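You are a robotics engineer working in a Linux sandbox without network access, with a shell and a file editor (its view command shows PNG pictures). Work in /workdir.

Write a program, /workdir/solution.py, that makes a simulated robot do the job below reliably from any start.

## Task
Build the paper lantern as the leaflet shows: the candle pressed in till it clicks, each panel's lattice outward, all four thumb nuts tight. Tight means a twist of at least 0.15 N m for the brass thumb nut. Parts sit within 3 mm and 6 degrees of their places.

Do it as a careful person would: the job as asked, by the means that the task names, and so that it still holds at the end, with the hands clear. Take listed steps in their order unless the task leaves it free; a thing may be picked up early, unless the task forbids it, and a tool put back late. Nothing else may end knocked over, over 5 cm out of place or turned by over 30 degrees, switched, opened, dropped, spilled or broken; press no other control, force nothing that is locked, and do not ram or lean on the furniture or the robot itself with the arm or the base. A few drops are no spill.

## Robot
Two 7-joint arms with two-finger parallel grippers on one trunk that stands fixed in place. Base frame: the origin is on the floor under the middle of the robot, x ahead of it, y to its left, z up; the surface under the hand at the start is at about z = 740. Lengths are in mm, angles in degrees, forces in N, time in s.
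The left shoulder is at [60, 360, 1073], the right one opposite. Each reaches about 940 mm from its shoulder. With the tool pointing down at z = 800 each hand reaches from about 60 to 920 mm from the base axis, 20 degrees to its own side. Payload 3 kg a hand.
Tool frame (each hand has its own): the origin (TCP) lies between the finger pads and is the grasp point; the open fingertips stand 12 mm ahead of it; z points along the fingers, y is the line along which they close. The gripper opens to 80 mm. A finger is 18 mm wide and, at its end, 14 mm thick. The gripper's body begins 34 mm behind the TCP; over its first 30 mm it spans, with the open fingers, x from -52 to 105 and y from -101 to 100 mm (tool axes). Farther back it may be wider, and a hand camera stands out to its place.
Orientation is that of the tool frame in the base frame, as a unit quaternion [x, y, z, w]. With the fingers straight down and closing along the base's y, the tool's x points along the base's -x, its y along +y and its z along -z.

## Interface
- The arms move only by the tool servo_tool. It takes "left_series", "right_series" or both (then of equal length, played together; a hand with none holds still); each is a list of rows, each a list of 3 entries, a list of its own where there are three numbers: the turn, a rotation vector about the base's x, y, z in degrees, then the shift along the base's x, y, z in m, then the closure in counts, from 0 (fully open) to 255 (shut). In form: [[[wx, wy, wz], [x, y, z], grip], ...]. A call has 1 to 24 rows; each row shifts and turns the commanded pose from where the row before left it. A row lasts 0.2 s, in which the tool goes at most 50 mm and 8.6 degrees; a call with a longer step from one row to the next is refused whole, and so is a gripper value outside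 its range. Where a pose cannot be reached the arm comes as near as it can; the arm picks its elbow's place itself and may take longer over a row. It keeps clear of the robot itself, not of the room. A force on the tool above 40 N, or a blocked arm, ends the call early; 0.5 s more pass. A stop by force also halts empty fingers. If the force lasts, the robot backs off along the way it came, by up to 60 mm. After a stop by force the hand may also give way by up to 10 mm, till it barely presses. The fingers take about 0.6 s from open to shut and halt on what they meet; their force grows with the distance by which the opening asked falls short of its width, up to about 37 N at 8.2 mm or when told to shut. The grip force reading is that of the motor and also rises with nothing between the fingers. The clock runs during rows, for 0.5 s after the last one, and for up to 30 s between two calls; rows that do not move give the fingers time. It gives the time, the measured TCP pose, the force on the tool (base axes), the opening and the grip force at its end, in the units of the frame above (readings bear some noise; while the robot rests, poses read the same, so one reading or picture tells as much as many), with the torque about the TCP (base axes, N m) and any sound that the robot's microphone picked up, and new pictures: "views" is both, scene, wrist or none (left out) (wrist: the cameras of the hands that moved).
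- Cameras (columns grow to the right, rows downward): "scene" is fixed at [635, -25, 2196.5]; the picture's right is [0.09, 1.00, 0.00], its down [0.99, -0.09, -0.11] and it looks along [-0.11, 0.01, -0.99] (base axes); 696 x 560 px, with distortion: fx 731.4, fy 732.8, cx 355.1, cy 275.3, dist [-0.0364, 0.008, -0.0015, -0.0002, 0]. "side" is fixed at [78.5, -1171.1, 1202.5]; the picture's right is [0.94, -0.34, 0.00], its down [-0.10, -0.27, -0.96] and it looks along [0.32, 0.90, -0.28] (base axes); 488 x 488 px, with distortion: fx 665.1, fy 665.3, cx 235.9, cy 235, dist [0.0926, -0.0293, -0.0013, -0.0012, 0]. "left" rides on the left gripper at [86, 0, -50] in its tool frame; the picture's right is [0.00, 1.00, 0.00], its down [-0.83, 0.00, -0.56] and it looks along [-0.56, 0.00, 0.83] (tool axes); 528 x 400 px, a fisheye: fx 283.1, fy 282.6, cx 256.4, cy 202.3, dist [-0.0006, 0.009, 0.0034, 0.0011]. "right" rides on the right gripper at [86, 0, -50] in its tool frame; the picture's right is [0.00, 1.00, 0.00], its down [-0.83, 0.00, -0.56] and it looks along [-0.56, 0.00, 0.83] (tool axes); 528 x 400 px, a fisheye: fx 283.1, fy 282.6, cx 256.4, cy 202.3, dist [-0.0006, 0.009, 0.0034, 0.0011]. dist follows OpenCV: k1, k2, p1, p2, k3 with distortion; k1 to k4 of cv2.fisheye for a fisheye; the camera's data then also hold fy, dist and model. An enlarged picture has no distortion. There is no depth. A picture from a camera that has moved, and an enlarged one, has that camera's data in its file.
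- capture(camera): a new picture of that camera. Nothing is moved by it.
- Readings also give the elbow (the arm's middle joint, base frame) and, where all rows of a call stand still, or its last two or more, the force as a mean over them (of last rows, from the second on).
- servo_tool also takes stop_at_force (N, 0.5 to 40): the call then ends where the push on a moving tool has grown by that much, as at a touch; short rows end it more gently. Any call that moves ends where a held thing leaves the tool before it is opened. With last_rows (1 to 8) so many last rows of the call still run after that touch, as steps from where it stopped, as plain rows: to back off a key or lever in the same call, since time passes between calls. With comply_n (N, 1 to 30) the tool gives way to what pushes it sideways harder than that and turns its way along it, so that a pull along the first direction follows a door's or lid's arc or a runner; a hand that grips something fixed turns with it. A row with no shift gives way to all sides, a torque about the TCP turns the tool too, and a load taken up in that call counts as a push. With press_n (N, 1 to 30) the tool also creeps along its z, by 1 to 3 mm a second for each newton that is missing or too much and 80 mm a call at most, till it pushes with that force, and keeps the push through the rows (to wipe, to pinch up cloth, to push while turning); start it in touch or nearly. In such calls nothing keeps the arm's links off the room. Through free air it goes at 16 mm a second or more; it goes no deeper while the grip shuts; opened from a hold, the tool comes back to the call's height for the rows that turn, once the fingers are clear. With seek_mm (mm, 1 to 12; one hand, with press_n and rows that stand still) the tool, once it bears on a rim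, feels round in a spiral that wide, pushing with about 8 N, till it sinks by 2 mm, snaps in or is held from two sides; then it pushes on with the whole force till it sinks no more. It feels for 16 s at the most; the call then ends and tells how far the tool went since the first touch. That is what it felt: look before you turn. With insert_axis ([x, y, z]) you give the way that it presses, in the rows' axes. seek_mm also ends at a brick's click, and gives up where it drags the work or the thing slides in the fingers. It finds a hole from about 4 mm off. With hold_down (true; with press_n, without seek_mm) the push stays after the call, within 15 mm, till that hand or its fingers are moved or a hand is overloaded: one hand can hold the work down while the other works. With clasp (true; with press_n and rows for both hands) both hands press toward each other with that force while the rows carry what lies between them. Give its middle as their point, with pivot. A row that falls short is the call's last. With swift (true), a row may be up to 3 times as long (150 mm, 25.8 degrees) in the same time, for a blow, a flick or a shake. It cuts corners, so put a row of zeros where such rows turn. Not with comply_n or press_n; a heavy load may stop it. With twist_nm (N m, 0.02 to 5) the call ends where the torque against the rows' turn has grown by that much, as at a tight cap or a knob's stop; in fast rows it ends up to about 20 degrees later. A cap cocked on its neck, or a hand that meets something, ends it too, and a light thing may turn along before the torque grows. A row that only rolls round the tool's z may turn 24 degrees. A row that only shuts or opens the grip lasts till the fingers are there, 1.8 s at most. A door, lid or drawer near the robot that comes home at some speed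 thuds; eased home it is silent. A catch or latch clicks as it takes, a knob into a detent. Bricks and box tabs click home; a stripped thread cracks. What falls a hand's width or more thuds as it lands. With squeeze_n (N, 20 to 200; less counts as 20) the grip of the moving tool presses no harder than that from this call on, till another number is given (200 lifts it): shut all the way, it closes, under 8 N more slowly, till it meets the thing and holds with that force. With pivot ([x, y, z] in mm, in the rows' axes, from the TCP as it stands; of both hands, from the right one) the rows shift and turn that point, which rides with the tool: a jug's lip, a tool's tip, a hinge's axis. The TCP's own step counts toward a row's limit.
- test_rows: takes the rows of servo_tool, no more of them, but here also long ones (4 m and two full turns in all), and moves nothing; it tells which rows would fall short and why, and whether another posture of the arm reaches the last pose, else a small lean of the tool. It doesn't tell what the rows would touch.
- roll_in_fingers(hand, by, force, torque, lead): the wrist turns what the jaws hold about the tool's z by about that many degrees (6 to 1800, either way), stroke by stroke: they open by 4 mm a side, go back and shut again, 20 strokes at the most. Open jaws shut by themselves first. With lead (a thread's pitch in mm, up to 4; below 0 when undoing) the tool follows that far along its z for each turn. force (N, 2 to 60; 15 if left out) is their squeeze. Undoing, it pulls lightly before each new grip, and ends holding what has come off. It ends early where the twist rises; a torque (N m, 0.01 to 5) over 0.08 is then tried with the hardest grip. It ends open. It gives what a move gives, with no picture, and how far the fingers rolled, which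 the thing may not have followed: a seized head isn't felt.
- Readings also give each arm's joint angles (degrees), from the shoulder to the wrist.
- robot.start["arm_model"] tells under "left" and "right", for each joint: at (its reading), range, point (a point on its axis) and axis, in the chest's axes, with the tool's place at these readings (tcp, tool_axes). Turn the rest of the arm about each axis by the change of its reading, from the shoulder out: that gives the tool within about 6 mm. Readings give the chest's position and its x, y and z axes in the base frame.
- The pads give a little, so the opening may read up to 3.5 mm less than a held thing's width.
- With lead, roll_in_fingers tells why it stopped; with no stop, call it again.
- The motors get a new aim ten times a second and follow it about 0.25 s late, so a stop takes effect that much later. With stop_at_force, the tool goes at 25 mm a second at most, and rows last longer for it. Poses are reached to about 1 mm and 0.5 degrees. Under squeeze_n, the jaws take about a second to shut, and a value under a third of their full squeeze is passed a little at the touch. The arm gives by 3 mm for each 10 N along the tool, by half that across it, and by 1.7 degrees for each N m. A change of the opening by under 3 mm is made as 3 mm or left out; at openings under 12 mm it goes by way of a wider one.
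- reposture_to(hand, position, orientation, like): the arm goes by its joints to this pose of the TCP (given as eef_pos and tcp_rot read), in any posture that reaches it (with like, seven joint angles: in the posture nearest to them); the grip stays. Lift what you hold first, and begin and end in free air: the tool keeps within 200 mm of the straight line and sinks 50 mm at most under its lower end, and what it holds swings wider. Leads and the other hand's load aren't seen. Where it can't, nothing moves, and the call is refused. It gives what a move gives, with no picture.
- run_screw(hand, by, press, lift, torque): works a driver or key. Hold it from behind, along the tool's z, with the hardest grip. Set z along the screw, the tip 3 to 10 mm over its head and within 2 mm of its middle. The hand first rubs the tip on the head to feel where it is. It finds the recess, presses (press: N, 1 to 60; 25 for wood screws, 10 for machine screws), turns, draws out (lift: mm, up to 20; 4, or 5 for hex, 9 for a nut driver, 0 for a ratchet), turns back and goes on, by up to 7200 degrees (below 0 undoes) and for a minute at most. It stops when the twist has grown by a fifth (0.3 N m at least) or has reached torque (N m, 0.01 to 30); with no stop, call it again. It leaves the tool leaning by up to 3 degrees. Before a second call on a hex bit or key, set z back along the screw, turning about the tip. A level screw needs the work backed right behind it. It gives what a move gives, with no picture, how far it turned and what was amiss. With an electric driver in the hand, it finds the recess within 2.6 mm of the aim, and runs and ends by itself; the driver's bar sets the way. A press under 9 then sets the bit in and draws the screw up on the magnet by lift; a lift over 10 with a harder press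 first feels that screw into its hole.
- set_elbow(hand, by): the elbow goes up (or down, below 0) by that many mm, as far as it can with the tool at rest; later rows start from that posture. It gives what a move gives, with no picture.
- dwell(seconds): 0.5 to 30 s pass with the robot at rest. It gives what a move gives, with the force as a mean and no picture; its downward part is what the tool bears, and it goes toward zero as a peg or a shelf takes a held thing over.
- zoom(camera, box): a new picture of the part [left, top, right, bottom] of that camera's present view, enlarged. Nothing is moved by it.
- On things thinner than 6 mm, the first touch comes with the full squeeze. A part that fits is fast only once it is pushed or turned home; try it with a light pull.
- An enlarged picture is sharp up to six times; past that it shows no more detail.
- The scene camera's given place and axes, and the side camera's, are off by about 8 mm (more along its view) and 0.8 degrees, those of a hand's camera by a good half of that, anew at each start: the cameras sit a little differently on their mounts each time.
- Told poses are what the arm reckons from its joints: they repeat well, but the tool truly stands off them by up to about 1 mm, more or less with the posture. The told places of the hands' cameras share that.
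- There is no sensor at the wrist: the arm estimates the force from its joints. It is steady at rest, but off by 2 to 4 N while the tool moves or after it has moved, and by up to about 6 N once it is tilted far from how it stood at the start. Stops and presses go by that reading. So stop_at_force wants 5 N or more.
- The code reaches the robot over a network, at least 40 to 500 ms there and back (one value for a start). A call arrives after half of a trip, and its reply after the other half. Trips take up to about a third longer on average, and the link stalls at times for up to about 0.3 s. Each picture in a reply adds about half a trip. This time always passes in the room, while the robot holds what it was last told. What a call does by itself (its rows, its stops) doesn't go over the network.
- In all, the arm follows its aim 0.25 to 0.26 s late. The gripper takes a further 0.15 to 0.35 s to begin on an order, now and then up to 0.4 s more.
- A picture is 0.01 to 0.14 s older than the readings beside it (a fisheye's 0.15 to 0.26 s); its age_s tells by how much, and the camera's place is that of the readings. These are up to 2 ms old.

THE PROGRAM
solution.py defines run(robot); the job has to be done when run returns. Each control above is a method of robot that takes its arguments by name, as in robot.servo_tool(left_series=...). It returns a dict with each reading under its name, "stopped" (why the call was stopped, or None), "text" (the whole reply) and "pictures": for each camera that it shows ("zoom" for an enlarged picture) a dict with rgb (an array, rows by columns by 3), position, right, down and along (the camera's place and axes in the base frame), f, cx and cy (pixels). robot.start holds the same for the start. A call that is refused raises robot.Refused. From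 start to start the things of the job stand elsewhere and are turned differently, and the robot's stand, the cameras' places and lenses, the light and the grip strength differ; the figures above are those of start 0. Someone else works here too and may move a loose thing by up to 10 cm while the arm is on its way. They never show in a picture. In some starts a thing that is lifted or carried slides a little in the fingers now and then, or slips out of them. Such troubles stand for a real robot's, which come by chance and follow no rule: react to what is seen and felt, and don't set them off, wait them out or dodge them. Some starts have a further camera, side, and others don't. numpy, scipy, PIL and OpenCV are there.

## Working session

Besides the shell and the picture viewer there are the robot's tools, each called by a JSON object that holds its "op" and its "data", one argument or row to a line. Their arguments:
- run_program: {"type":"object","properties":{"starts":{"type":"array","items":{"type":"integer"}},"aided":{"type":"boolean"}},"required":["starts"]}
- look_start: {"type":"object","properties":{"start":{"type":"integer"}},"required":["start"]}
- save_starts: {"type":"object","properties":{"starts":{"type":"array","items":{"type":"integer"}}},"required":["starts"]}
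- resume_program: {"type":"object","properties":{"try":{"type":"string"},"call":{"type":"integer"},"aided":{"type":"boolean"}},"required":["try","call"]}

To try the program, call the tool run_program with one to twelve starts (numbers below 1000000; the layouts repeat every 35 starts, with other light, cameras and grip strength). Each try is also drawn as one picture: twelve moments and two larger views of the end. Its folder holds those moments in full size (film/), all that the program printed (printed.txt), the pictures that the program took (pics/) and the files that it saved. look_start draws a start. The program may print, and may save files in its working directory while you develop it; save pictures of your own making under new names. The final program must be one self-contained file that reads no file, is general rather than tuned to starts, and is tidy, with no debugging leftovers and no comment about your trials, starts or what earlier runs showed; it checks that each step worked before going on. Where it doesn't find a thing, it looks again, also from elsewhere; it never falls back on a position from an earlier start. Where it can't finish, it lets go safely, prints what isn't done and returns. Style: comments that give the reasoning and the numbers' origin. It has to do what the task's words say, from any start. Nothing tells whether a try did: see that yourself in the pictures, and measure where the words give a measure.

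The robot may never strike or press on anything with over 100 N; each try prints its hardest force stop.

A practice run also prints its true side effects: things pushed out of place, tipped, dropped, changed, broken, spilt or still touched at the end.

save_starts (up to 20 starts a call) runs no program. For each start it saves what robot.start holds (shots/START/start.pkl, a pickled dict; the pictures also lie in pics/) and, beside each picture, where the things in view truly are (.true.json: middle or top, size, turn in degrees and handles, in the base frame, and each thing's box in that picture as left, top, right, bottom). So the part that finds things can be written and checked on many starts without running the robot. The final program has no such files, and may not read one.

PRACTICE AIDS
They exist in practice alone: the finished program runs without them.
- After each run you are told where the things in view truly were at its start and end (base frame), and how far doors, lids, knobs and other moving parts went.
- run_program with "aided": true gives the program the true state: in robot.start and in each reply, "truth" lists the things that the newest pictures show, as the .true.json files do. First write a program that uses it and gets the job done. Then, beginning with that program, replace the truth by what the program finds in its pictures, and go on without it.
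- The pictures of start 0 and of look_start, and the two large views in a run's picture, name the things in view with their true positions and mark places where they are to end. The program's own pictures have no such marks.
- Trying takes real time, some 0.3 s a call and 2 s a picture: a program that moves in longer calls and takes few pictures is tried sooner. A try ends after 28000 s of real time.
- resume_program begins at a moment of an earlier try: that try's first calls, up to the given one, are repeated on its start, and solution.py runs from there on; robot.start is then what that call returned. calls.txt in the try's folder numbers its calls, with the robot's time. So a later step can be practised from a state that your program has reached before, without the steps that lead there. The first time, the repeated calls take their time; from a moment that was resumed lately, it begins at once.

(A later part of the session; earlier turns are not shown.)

```bash
cd /workdir && ls runs/073_start178 runs/073_start179 && ls runs/073_start178/pics | wc -l && ls runs/073_start179/pics | wc -l && wc -l src/*
```

```text
runs/073_start178:
calls.txt
film
film.png
pics
printed.txt
solution.py

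runs/073_start179:
calls.txt
film
film.png
pics
printed.txt
solution.py
234
400
   230 src/a_geometry.py
   153 src/b_camera.py
   328 src/c_vision.py
   267 src/d_arm.py
   214 src/e_plan.py
   423 src/f_bench.py
   655 src/g_job.py
   190 src/h_flat.py
   356 src/i_lantern.py
  2816 total
```

View /workdir/runs/073_start178/film.png

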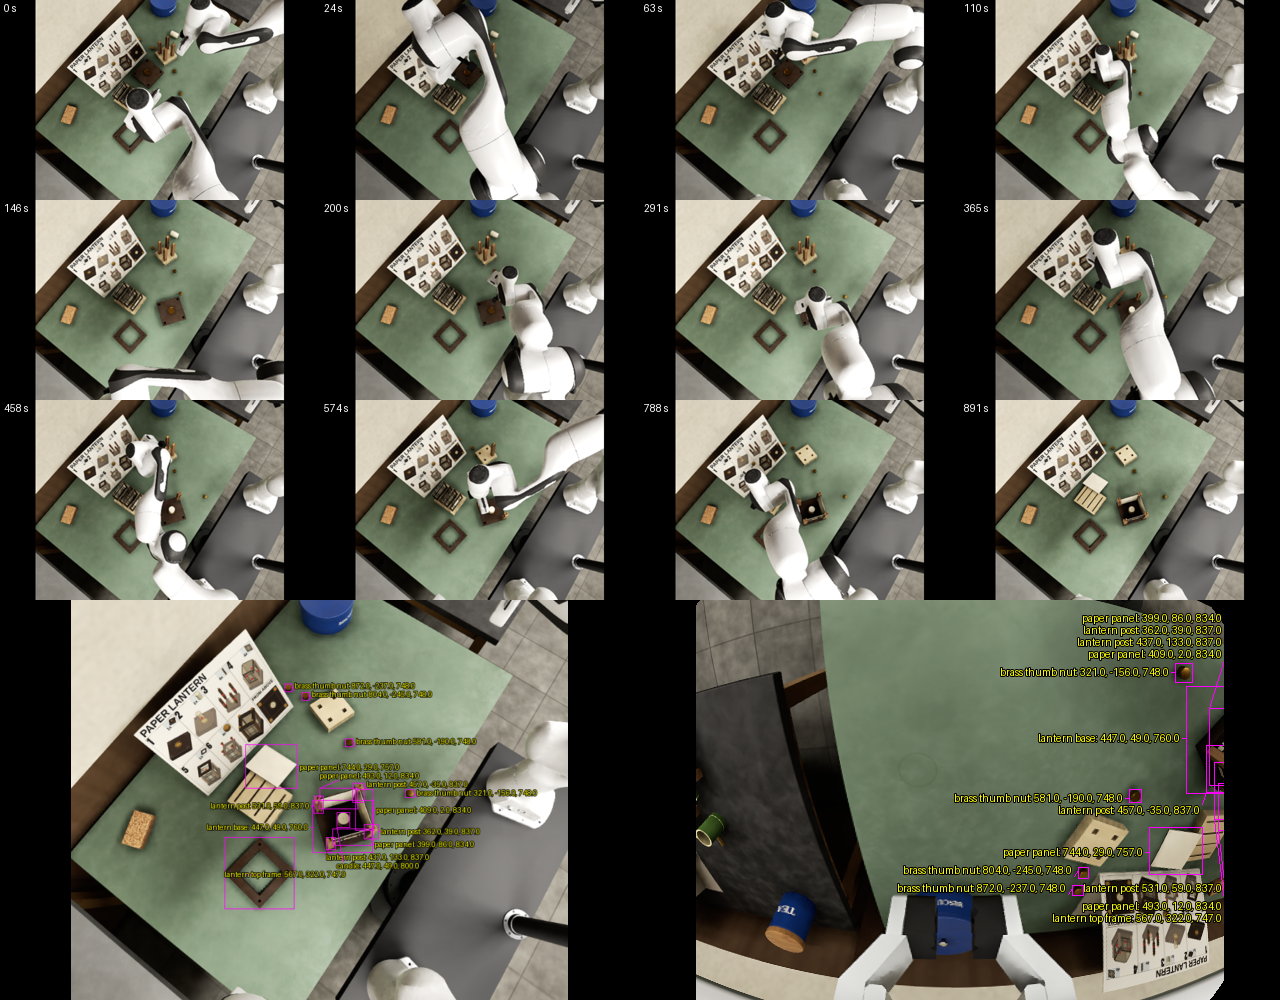

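View /workdir/runs/073_start179/film.png

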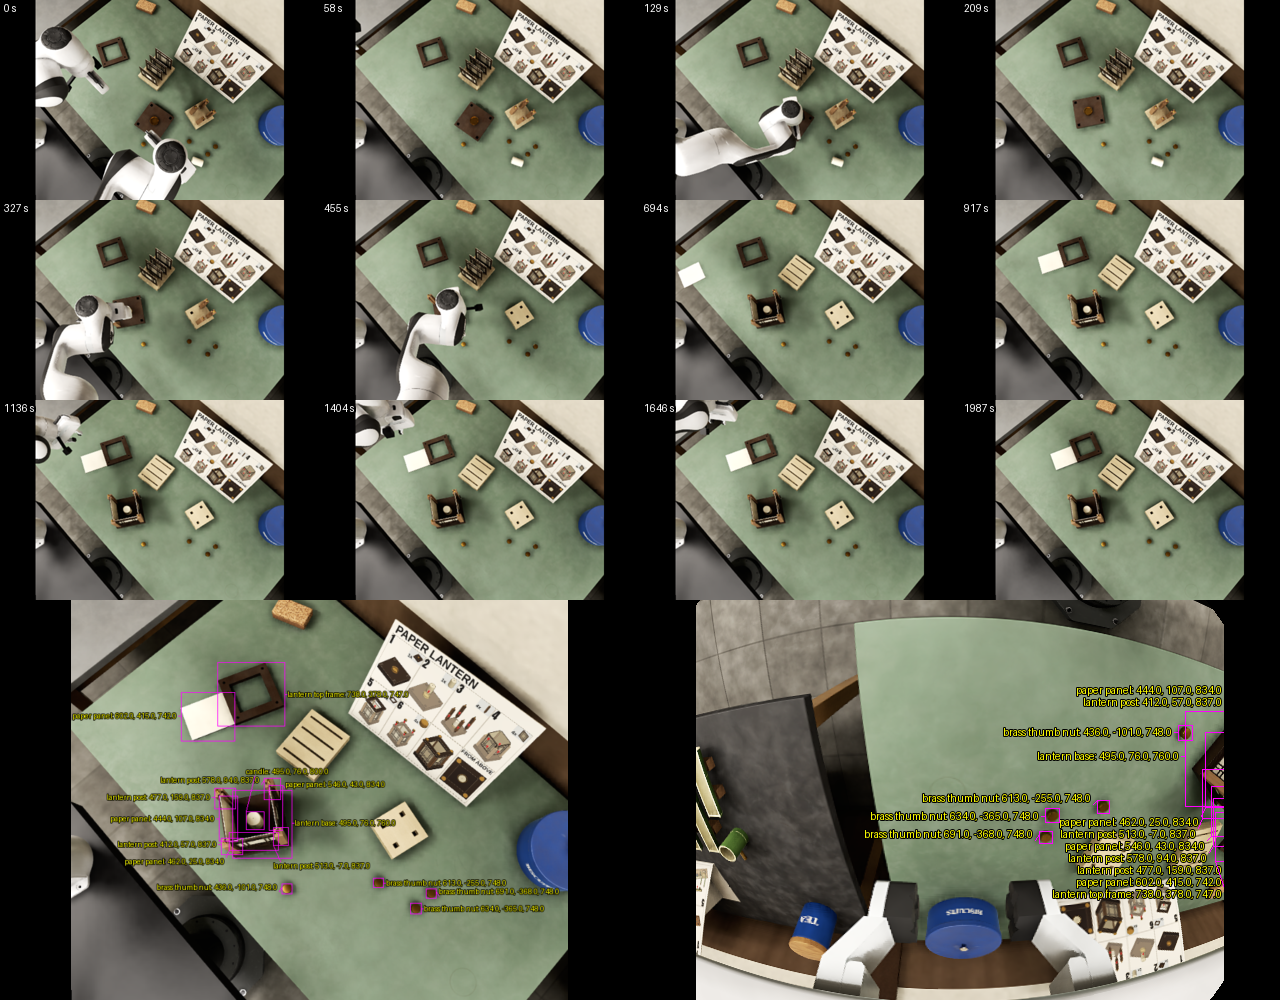

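```bash
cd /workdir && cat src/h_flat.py
```

```text
# ---------------------------------------------------------------------------------------------
# Picking up a panel that lies flat
# ---------------------------------------------------------------------------------------------
# It is wider than the fingers open. So it is shoved over the table till a short edge lies at
# something that can back it. One fingertip then pushes the opposite edge, swings it up by friction,
# and lets it tip back onto the other finger.
# A patch is the level pose under a panel's middle, with its x along the panel's length.

HALF_PANEL = np.array([PANEL_HEIGHT / 2, 54.5])
SHOVE_OPENING = 40.0
SHOVE_RADIUS = 90.0   # before fingers that far apart, a panel follows curves of 60 mm and more
SCOOP_GRIPS = grips(4.5, [(x, 0, PANEL_HEIGHT - 15) for x in both_ways(15)], (0, 180), [0])


def swing(angle, slack=0.0):
    """The pushing fingertip's outer edge, as seen from the backing, with the panel at this angle.
    To keep the edge under load, the backing is driven off by 10 mm while the panel is still low;
    later its foot sticks, and the arm's give provides the push. Rolled early, the tip mostly gets
    under the edge, which is safer still; the other finger just clears the table for that."""
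    foot, length = np.interp(angle, (0, 30), (-4, -10)), np.interp(angle, (0, 45), (PANEL_HEIGHT, PANEL_HEIGHT - 2.5))
    edge = apply(pose(foot, pitch=-angle), (length + slack, 0, 1.1))
    return pose(*edge, pitch=np.interp(angle, (0, 20, 50, 68), (0, 30, 32, 45)))


# The swing; the fingertip, 14 mm thick, draws back and off the edge; the fingers go to where they grip.
SCOOP = [swing(angle) for angle in range(0, 77, 4)] + [
    swing(76, 8), swing(76, 8) @ pose(-15), pose(-10, pitch=38) @ pose(-14 - SHOVE_OPENING / 2, 0, PANEL_HEIGHT - 29)]


def patch_of(panel):
    across, along = panel.pose[:3, 0], panel.pose[:3, 2]
    yaw = np.degrees(np.arctan2(along[1], along[0]) if abs(along[2]) < abs(across[2]) else np.arctan2(across[0], -across[1]))
    return pose(*panel.middle()[:2], TABLE, yaw)


def shoves(patch, edge, points):
    """The ways (lists of patches) in which a panel can be shoved past these points by this edge:
    round a curve and then straight on. One that lies on something must not get farther onto it."""
    start, half = patch @ pose(yaw=edge), (HALF_PANEL if edge % 180 == 0 else HALF_PANEL[::-1]) - 1.5

    def overlaps(T, runs):
        x, y, _ = apply(inverse(T), points).T
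        return (np.abs(x[np.abs(y) < half[1], None] - runs) < half[0]).sum(0)

    most, runs, back = 1.2 * overlaps(start, [0])[0], np.arange(0, 250, 8), pose(yaw=-edge)
    for side in (-1, 1):
        centre, curve = pose(y=side * SHOVE_RADIUS), []
        for turn in range(0, 61, 5):
            curve.append(start @ centre @ pose(yaw=side * turn) @ inverse(centre))
            counts = overlaps(curve[-1], runs)
            free = np.cumprod(counts <= most).sum()
            if not free:
                break
            way = [T @ back for T in curve + [curve[-1] @ pose(run) for run in runs[1:free]]]
            for k in {0, 5, 11, 18, free - 1} if turn or side > 0 else []:
                if k < free and counts[k] == 0 and k + turn > 0:
                    yield way[:len(curve) + k]


def scoop_ways(patch, backing):
    """The tool's way for each grip whose pad is opposite to where the panel meets the backing."""
    for end in (0, 180):
        x, y, _ = apply(inverse(patch @ pose(yaw=end)), backing).T
        ahead = (np.abs(y) < HALF_PANEL[1]) & (x > 0)
        nearest = x[ahead].min(initial=1e3)
        if nearest < HALF_PANEL[0] + 12:
            met, foot = -y[ahead & (x < nearest + 2)], patch @ pose(yaw=end) @ pose(nearest, yaw=180)
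            for grip in SCOOP_GRIPS:
                if met.min() - 6 < grip.place[0, 3] < met.max() + 6:
                    hold = pose(14 + SHOVE_OPENING / 2, 0, 12 - grip.place[2, 3], 90) @ grip.place
                    yield grip, [foot @ T @ hold for T in (pose(nearest + HALF_PANEL[0] + 6, 0, 1.1), *SCOOP)]


class Scooper(Fitter):
    def __init__(self, robot):
        super().__init__(robot)
        self.panels_sorted = False   # whether it is known which face of each bears the lattice

    def has_room(self, arm, way, obstacles):
        """For a hand that goes this way and then rises."""
        return (column_room(arm, way[-1], SHOVE_OPENING, obstacles) > 1
                and all(arm.reaches(T) and room(arm, T, SHOVE_OPENING, obstacles) > 1 for T in way[::max(1, len(way) // 6)]))

    def backings(self):
        """What may be driven off a little. The stands must end within 50 mm of where they were."""
        return [thing for thing in self.things if thing.kind in ("base", "frame")
                or (thing.kind.endswith("stand") and distance(thing.pose, thing.home) < 25)]

    def scoop_for(self, panel, patch, backing, holds, obstacles):
        """The arm, grip and way that scoop a panel up from this patch, or None. holds: the arms and
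        grips with which it can be set down again."""
        options = [(self.tried.count((arm, panel, grip)) + grip.cost + abs(arm.wrist_turn(way[0]) + 45) / 200, arm, grip, way)
                   for grip, way in scoop_ways(patch, backing) for arm in self.arms if (arm, grip) in holds]
        return next(((arm, grip, way) for _, arm, grip, way in sorted(options, key=lambda option: option[0])
                     if self.has_room(arm, way[:1], obstacles) and self.has_room(arm, way, obstacles)), None)

    def pushers(self, patch, surface, edge, obstacles):
        """With which arm, from where, and at which place over the patch the tool can shove by this
        edge. The hand may lean over the panel; leaning back, the fingertips would climb onto it."""
        x, _, z = apply(pose(yaw=-edge), surface).T
        height = max(z[x < x.mean()].min() - 1.5, 2.6)
        arms = self.arms[::-self.nearest_arm(patch).side]
        for lean, offset, yaw, arm in product((0, 15, 30), (0, -18, 18), (180, 0), arms):
            place = pose(x.min(), offset, height, pitch=lean) @ tool(-9.5, 0, 10.5, yaw)
            start = patch @ pose(yaw=edge) @ pose(-5) @ place
            if self.has_room(arm, [start], obstacles) and room(arm, start, SHOVE_OPENING, apply(patch, surface)) > 0:
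                yield arm, start, pose(yaw=edge) @ place

    def first_shove(self, panel, can_scoop, obstacles):
        """Of up to three shoves after which the panel can be scooped up: the arm, its way, and the
        patch where the first ends. The search goes on from the patches that lie most freely."""
        start = patch_of(panel)
        points = np.r_[obstacles, grid_at(TABLE)[ndimage.binary_dilation(self.table) & ~self.table]]
        points = points[np.linalg.norm(points[:, :2] - start[:2, 3], axis=1) < 550]
        flat = np.array([(*HALF_PANEL * corner, 0) for corner in CORNERS])

        def shove_for(patches, pushers):
            ways = ((arm, [first] + [patch @ place for patch in patches]) for arm, first, place in pushers)
            return next(((arm, way, patches[-1]) for arm, way in ways if self.has_room(arm, way, obstacles)), None)

        states, seen = [(start, apply(inverse(start) @ panel.pose, panel.edge_points), None)], set()
        for left in (2, 1, 0):
            moves = []
            for (patch, surface, first), edge in product(states, (0, 90, 180, 270)):
                pushers = list(self.pushers(patch, surface, edge, obstacles))
                moves += [(patches, pushers, first) for patches in (shoves(patch, edge, points) if pushers else [])]
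            for patches, pushers, first in sorted(moves, key=lambda move: len(move[0])):
                shove = can_scoop(patches[-1]) and shove_for(patches, pushers)
                if shove:
                    return first or shove
            states = []
            for patches, pushers, first in sorted(moves, key=lambda move: -cdist([move[0][-1][:3, 3]], points).min()):
                key = (*np.round(patches[-1][:2, 3] / 35), round(yaw_of(patches[-1]) / 25))
                shove = len(states) < 15 * left and key not in seen and shove_for(patches, pushers)
                if shove:
                    seen.add(key)
                    states.append((patches[-1], flat, first or shove))
        raise NoWay("the fallen panel can't be got at")

    def skim(self, arm, way, gap):
        """Feels for the table, then goes the way with the fingertips that far over it; tells whether
        it came to its end."""
        self.use(arm).open_to(SHOVE_OPENING)
        self.go(arm, arm.pulled_in(raised(way[0], 45)))
        arm.steer_to(raised(way[0], 14), tolerance=0.7)
        rise = max(arm.sink_to(raised(way[0], -4), 6) - 4 + gap, -2.5)
        if rise > 3:
            return False
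        way = [arm.aim] + [raised(T, rise) for T in way]
        return not arm.follow([T for a, b in zip(way, way[1:]) for T in line(a, b, 5)], stop_at_force=25)

    def stand_panel_up(self, panel):
        """Into a slot of its stand, or one shove nearer to that."""
        self.panels_sorted = False
        if tilt_of(panel.pose) > 90:   # it is the same either end up
            panel.place = panel.place @ pose(z=PANEL_HEIGHT, pitch=180)
        if tilt_of(panel.pose) < 55:
            with suppress(NoWay):
                self.carry([panel], GRIPS["panel"], self.spare_seats)
                return
        obstacles = self.obstacles(panel)
        holds = {(arm, grip): seat for arm in self.arms for grip in SCOOP_GRIPS for seat in self.spare_seats(arm, panel)
                 if column_room(arm, seat.pose @ grip.place, grip.opening, obstacles) > 0}
        backing = self.surfaces(self.backings())
        can_scoop = partial(self.scoop_for, panel, backing=backing[backing[:, 2] < TABLE + 4], holds=holds, obstacles=obstacles)
        scoop = None if panel.aloft or tilt_of(panel.pose) < 55 else can_scoop(patch_of(panel))
        if scoop:
            self.scoop_up(panel, *scoop, holds[scoop[:2]])
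            return
        arm, way, end = self.first_shove(panel, can_scoop, obstacles)
        self.miss(panel)
        panel.place = pose(*end[:2, 3])
        self.skim(arm, way, 1.2)
        arm.travel(line(arm.aim, pose(*-4 * unit(way[-1][:3, 3] - way[-2][:3, 3])) @ arm.aim))

    def scoop_up(self, panel, arm, grip, way, seat):
        self.tried.append((arm, panel, grip))
        self.miss(panel)
        if self.skim(arm, way, -0.6):
            arm.open_to(0, squeeze_n=200)
        if not 2.5 < arm.opening < grip.width + 3.5:
            arm.open_to(SHOVE_OPENING)
            raise Setback("the fallen panel did not come up")
        panel.holder, panel.place, panel.aloft = arm.hand, inverse(grip.place), False
        self.grip, self.origin, panel.seats = grip, seat, [seat]
        backing = min(self.backings(), key=lambda thing: cdist([panel.pose[:3, 3]], apply(thing.pose, thing.edge_points)).min())
        arm.travel(line(arm.aim, arm.aim @ pose(z=-25), 8))
        self.find_again(arm, backing)
        self.put(arm, panel, seat)
        self.release(arm, panel, seat)
```

```bash
cd /workdir && sed -n 1,330p src/g_job.py
```

```text
# ---------------------------------------------------------------------------------------------
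# Taking a part and setting it down
# ---------------------------------------------------------------------------------------------

# Over its grip, where the hand stops to measure a part. A large one is checked again from close by.
HOVER = {"base": 150, "candle": 70, "post": 60, "panel": 60, "frame": 120, "nut": 70}
# How a part may lie in the fingers other than planned, along and about the tool's axes.
IN_HAND = {"base": (1.5, 0.5, 1, 1, 1, 3), "candle": (2, 0.4, 2, 0.5, 3, 0.5), "post": (2, 0.4, 1.5, 0.3, 2, 0.3),
           "panel": (0.7, 0.7, 0.3, 0.4, 0.5, 0.1), "frame": (1, 1, 1, 1, 1, 1), "nut": (1.5, 0.5, 1.5, 0, 0, 0)}
# With no more than this left to go, a part is in and may be let go.
# A nut that has caught its thread has some 5 mm to go, one on the stud's tip 7.
NEARLY_HOME = {"candle": 3, "post": 7, "panel": 20, "frame": 5, "nut": 6}
# With less than this left to go, it has entered: one that stands on top gives by up to 8 mm.
ENTERED = {"post": 15, "panel": 118, "frame": 18}
# Between these, a part may be standing on the rim of its hole, or a nut on the stud's tip.
ON_THE_RIM = {"candle": (3, 11), "post": (14, 20), "nut": (6, 10)}
# Where a part is tried when it doesn't go in at the measured place.
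NUDGES = [(0, 0), (0, 0), (1, 0), (-1, 0), (0, 1), (0, -1)]


class NoWay(Setback):
    """No grip takes a part from where it is to where it belongs."""


class Lost(Setback):
    """A part has left the fingers."""


class Regrip(Setback):
    """A part lies in the fingers so that it had better be put back and taken anew."""


class Misfit(Setback):
    """A part has been put back, as it doesn't go into its place."""


class GiveUp(Exception):
    """The job cannot be finished."""


class Fitter(Bench):
    def __init__(self, robot):
        super().__init__(robot)
        self.work_spot, self.way_made = None, False
        self.grip = self.origin = None   # of the part that was taken last
        self.tried = []

    def vacant(self, kind, places, holder):
        """Seats at those of these places in the holder that no other such part takes up."""
        seats = [Seat(place, holder) for place in places]
        return lambda arm, thing: [seat for seat in seats if all(
            distance(seat.pose, other.pose) > 30 for other in self.of_kind(kind) if other.holder is holder and other is not thing)]

    def spare_seats(self, arm, thing):
        """Where else a post or a panel can stand, any way round, to be taken from there like the others."""
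        stand, = self.of_kind(thing.kind + " stand")
        if thing.kind == "post":
            holders, turns = ((stand, POST_HOLES), (self.base, SOCKETS)), (0, 90, 180, 270)
        else:
            holders, turns = ((stand, PANEL_SLOTS),), (0, 180)
        return [seat for holder, places in holders for turn in turns
                for seat in self.vacant(thing.kind, [place @ pose(yaw=turn) for place in places], holder)(arm, None)]

    def plan(self, things, choices, seats):
        """The best arm, thing, grip and seat. seats: gives the seats for an arm and a thing."""
        plans = []
        for thing in things:
            obstacles = self.obstacles(thing)
            for arm in self.arms:
                if np.linalg.norm(thing.pose[:2, 3] - arm.shoulder[:2]) < 950:
                    plans += [(*plan, arm, thing)
                              for plan in plans_for(arm, thing, choices, seats(arm, thing), obstacles, self.tried)]
        for _, grip, seat, arm, thing in sorted(plans, key=lambda plan: plan[0])[:12]:
            start, end, kind = thing.pose @ grip.start, seat.pose @ grip.place, thing.kind
            lifted, lined_up = raised(start, self.lift(thing)), raised(end, seat.heights(kind)[0])
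            coming = route(arm, arm.aim, arm.pulled_in(raised(start, HOVER[kind])), grip.opening, self.obstacles())
            going = route(arm, lifted, lined_up, grip.width, self.obstacles(thing), thing, grip.place)
            if coming and going and self.use(arm).would_follow(coming, [start], going, [raised(end, -4)]):
                return arm, thing, grip, seat
        raise NoWay(f"no grip takes the {things[0].kind} to its place")

    def lift(self, thing):
        """How far a part has to rise to be free of what it stands in."""
        return LINE_UP[thing.kind][0] if thing.sits_in(self.base) else 25

    def inspect(self, arm, thing):
        """Measures a part from where the hand is; tells whether it is there."""
        view = arm.zoom(thing.corners(), 14)
        if not self.measure([view], thing):
            return False
        if thing.kind == "post" and thing.holder:
            turn = groove_turn([view], thing, self.things)
            if turn is None:
                turn = self.look_over(arm, thing, groove_turn, [(turn, 1000, 86) for turn in (0, -90, 80)])
            thing.turn_round(turn)
        return True

    def look_over(self, arm, thing, judge, lookouts):
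        """Looks at a part from one place after another till the views tell which way round it is."""
        views = []
        for lookout in lookouts:
            self.go(arm, arm.lookout(thing.middle(), *lookout))
            views = views * (thing.kind == "post") + [arm.zoom(thing.corners(), 14)]   # a post shows two faces at a time
            if not self.measure(views[-1:], thing):
                self.find_again(arm, thing)
                views = []
            turn = judge(views, thing, self.things)
            if turn is not None:
                return turn
        raise Setback(f"the views don't tell which way round the {thing.kind} is")

    def approach(self, things, choices, seats):
        """Brings a hand over one of the things, till the picture from there agrees with the plan."""
        measured, unseen = None, []
        for _ in range(6):
            arm, thing, grip, seat = self.plan(things, choices, seats)
            kind, planned = thing.kind, thing.pose
            arm.open_to(grip.opening)
            hover = arm.pulled_in(raised(planned @ grip.start, HOVER[kind]))
            if np.linalg.norm(hover[:3, 3] - arm.aim[:3, 3]) > 10 or np.abs(turn_between(hover, arm.aim)).max() > 8:
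                self.go(arm, hover)
            elif measured is thing:
                return arm, thing, grip, seat
            if not self.inspect(arm, thing):
                unseen.append(thing)
                if unseen.count(thing) == 3 and kind != "base":
                    self.miss(thing)
                    break
                self.find_again(arm, thing)
                if kind == "candle":   # its wick has to be looked for anew
                    raise Setback("the candle has been moved")
                continue
            measured = thing
            if distance(planned, thing.pose) < 2 and np.abs(turn_between(planned, thing.pose)).max() < 5:
                return arm, thing, grip, seat
        raise Setback(f"the {kind} doesn't stay where it is seen")

    def grasp(self, arm, thing, grip):
        """Shuts the fingers on a part; gives the way out. One that leans is approached and drawn
        along its own lean, or it would drag its stand."""
        kind, target = thing.kind, thing.pose @ grip.start
        axis = thing.pose[:3, 2] if thing.holder else unit((0, 0, 1) - target[2, 1] * target[:3, 1])
        arm.steer_to(pose(*22 * axis) @ target, tolerance=0.7)
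        if HOVER[kind] > 100 and not self.measure([arm.zoom(thing.corners())], thing, 3, 0.3):
            raise Setback(f"the {kind} is no longer where it was measured")
        if arm.feel_along(target[:3, 3] - arm.hand.pose[:3, 3], 8, 8):
            raise Setback(f"the fingers met something on their way to the {kind}")
        arm.open_to(0, squeeze_n=25 if kind == "candle" else 200)   # wax is spared the full grip
        width = arm.opening
        if abs(width - grip.width) > 3.5:
            arm.open_to(grip.opening)
            raise Setback(f"the fingers closed to {width} mm, not on the {kind}")
        return axis

    def take_hold(self, arm, thing, target):
        """The pads centre a part between them and square it; along them it stays as it stood."""
        offset = apply(inverse(target), arm.hand.pose[:3, 3]) * [1, 0, 1]
        thing.holder, thing.place = arm.hand, pose(*-offset) @ inverse(self.grip.place)

    def take(self, things, choices, seats):
        """Picks one of the things up; gives the arm, the thing and its seat."""
        arm, thing, grip, seat = self.approach(things, choices, seats)
        target, height = thing.pose @ grip.start, self.lift(thing)
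        self.tried.append((arm, thing, grip))
        axis = self.grasp(arm, thing, grip)
        self.grip, self.origin = grip, Seat(thing.home if thing.holder else thing.place, thing.holder)
        thing.aloft, thing.seats = False, [near for near in (seat, self.origin) if near.holder]
        self.take_hold(arm, thing, target)
        gripped_at = arm.aim
        arm.travel(line(gripped_at, pose(*height * axis) @ gripped_at, 8))
        middle = thing.middle()
        if thing.kind != "panel" and not (self.gauge_load(arm, thing) and middle[2] - thing.middle()[2] < 5):
            self.check_hold(arm)
            arm.feel_along(gripped_at[:3, 3] - arm.aim[:3, 3], 6)
            self.release(arm, thing, self.origin)
            raise Setback(f"the {thing.kind} did not lie in the fingers as it should")
        return arm, thing, seat

    def aimed(self, seat):
        """The seat, shifted and turned with the posts around it, which have play in their sockets."""
        tops = np.array([apply(post.place, (0, 0, POST_LENGTH))[:2] for post in self.posts_at(seat)])
        if not len(tops):
            return seat.pose
        places = PITCH * np.sign(tops)
        a, b = places - places.mean(0), tops - tops.mean(0)
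        turn = np.degrees(np.arctan2((a[:, 0] * b[:, 1] - a[:, 1] * b[:, 0]).sum(), (a * b).sum()))
        return self.base.pose @ pose(*(tops - places).mean(0)) @ turned(seat.place, turn)

    def posts_at(self, seat):
        return [post for post in self.of_kind("post")
                if post.holder is seat.holder is self.base and distance(post.pose, seat.pose) < 95]

    def look_across(self, arm, nut, sight):
        """One view hardly tells how far off a stud is, and the nut has to meet it within 1.5 mm.
        This is a second, from a quarter turn round; the nut has moved since, so it is masked."""
        start = arm.aim
        aside = min((turned(start, turn) for turn in (90, -90)), key=lambda T: abs(arm.wrist_turn(T) + 45))
        arm.travel(line(start, aside))
        view = arm.zoom(sight)
        view.screens.append(Thing("hand", nut.pose, solids=[drum(HAND, 18, (-1, 4)), drum(HAND, 27, (3, 18.5))]))
        arm.travel(line(aside, start))
        return view

    def find_stud(self, views, post, frame):
        """A stud has 1.5 mm of play in the frame's hole, and bright streaks that pass for edges,
        so it is tried all round. Puts the post's model right under it."""
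        hole = min((frame.pose @ pose(PITCH * i, PITCH * j) for i, j in CORNERS), key=lambda T: distance(T, post.pose))
        best = (0.0, post.pose)
        for offset in [(0, 0), *1.2 * np.array(CORNERS)]:
            stud = Thing("stud", pose(*hole[:2, 3] + offset, post.pose[2, 3], yaw_of(post.pose)))
            share = fit(views, [(stud, (0.7, 0.7, 0, 0, 0, 0))], self.others(post), 2)[0]
            best = max(best, (share, stud.pose), key=lambda entry: entry[0])
        post.pose = best[1]
        return best[0] > SEEN

    def line_up(self, arm, thing, seat):
        """Measures the held part and its seat in the same picture, so that the camera's errors
        cancel; tells for each of the two whether it is seen."""
        kind, holder, posts = thing.kind, seat.holder, self.posts_at(seat)
        # A panel shows badly here, and so does what the camera sees level, in shade against the
        # room: these have been gauged before.
        gauged = kind == "panel" or (arm.aim @ MOUNT)[2, 2] > -0.35
        if kind == "panel" and posts:
            sight = np.concatenate([apply(post.pose, [(14 * i, 14 * j, z) for i, j in CORNERS for z in (100, STUD_TOP)])
                                    for post in posts])
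        else:
            sight = np.r_[thing.corners(), apply(seat.pose, [(28 * i, 28 * j, 0) for i, j in CORNERS])]
        views = [self.look_across(arm, thing, sight)] if kind == "nut" else []
        views.append(arm.zoom(sight))
        if kind == "post" and not gauged:
            self.gauge(views, arm, thing)
        loose = posts + [frame for frame in self.of_kind("frame") if frame.holder is holder and frame is not thing]
        before = [(part, part.place) for part in (thing, holder, *loose)]
        for part in (holder, *loose):
            part.settle()
        unknowns = [(holder, (2, 2, 2 if len(views) > 1 else 0.4, 0, 0, 1))] + [(part, PLAY[part.kind]) for part in loose]
        if not gauged:
            unknowns.append((thing, IN_HAND[kind], arm.hand.pose))
        # What has play of its own would mislead, where the holder's edges show well enough.
        parts = [thing, holder] + [part for part in self.group(holder)[1:] if "candle" != part.kind and kind != "post"]
        shares = dict(zip(parts, fit(views, unknowns, self.things, 4, parts)))
        held = shares[thing] > SEEN or (gauged and kind != "panel")
        there = max(shares[part] for part in posts or [holder]) > SEEN
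        if kind == "nut":
            there = shares[loose[-1]] > 0.45 and self.find_stud(views, *loose)
        holder.settle()
        for part, place in before:
            if not (held if part is thing else there):
                part.place = place
        return held, there

    def gauge(self, views, arm, thing):
        """Fits a part to how it lies in the fingers, where it may have turned or slid down; gives
        the share of its edges that the views show, or 0 if that is too little."""
        kind, hand, start, best = thing.kind, arm.hand.pose, thing.pose, (0.0, thing.pose)
        wide = np.maximum(IN_HAND[kind], (4, 0, 4, 0, 4 * (kind != "nut"), 0))
        guesses = [(start, IN_HAND[kind], 3), (start, wide, 12)]
        guesses += [(raised(start, -slide), wide, 5) for slide in (7, 14, 21) if kind in SLIDERS]
        guesses += [(hand @ pose(pitch=turn) @ inverse(hand) @ start, wide, 12) for turn in (-20, 20) if kind == "panel"]
        for thing.pose, freedom, span in guesses:
            share = fit(views, [(thing, freedom, hand)], self.things, span)[0]
            if share > max(SEEN, best[0] + 0.04):
                best = share, thing.pose
            if best[0] > (0.96 if kind in SLIDERS else 0.85):
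                break
        thing.pose = best[1]
        return best[0]

    def views_of_load(self, arm, thing):
        views = [arm.zoom(np.r_[thing.corners(), thing.corners() - (0, 0, 18 * (thing.kind in SLIDERS))])]
        if thing.kind == "panel":   # its lower edge is seen end on
            end = 54 * np.sign(apply(inverse(thing.pose), views[0].camera[:3, 3])[0])
            views.append(arm.zoom(apply(thing.pose, [(end, -6, -18), (end, 6, -18), (end, 0, 45), (1.25 * end, 0, 0)])))
        return views

    def gauge_load(self, arm, thing):
        """Gauges a part from where the hand is. A panel is tried both ways round as well."""
        views = self.views_of_load(arm, thing)
        if thing.kind != "panel":
            return self.gauge(views, arm, thing)
        share, place = self.gauge(views, arm, thing), thing.place
        if share < 0.92:
            thing.place = place @ pose(yaw=180)
            if self.gauge(views, arm, thing) > share + 0.12:
                self.origin.turn_round(180)
                raise Regrip("the panel's lattice is on its other face")
            thing.place = place
        return share

    def show_to_camera(self, arm, thing, seat):
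        """Gauges a part against the bare table, where it shows well."""
        over, obstacles = raised(seat.pose @ inverse(thing.place), 190), self.obstacles(thing)
        if thing.kind == "panel":
            seen = apply(thing.place, [(x, y, z) for x in (-60, 60) for y in (-12, 12) for z in (0, 40, 80)])
            seen = seen[seen[:, 0] > seen[:, 0].mean()]   # the camera's end of it
        else:
            over = tool(*over[:2, 3], CLEAR_HEIGHT + 60, tool_yaw(over), -20)
            seen = apply(inverse(arm.hand.pose), thing.corners())

        def merit(T):
            clear = arm.reaches(T) and min(room(arm, T, arm.opening, obstacles),
                                           load_room(thing, T @ thing.place, obstacles)) > 15
            return self.backdrop(T, seen, self.table, self.others(thing)) + 2 * clear - (distance(T, over) + distance(T, arm.aim)) / 4000

        self.go(arm, max((pose(x, y) @ over for x in range(-180, 181, 60) for y in range(-180, 181, 60)), key=merit))
        if not self.gauge_load(arm, thing):
            raise Setback(f"the {thing.kind} is not seen in the fingers")

    def square_up(self, arm, panel):
        """Seen edge on, a panel that has turned in the fingers looks much like one that has slid.
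        It is stood on the table between loose fingers and taken anew. That leaves one unknown:
        where it is along its length."""
        grip, obstacles = self.grip, self.obstacles(panel)
        yaw = yaw_of(panel.pose) - arm.heading(panel.pose)
        for spot, _ in islice(self.free_spots(arm, panel), 12):
            upright = spot @ pose(yaw=yaw + arm.heading(spot))
            landing, square = upright @ inverse(panel.place), upright @ grip.place
            if min(column_room(arm, T, grip.opening, obstacles) for T in (landing, square)) > 10:
                break
        else:
            return
        self.go(arm, raised(landing, 25))
        arm.sink_to(raised(landing, -12), 5)
        self.check_hold(arm)
        arm.open_to(grip.opening)
        arm.travel(line(arm.aim, square, 8))
        arm.open_to(0)
        self.take_hold(arm, panel, square)
        self.rise(arm, 25)
        self.check_hold(arm)
```

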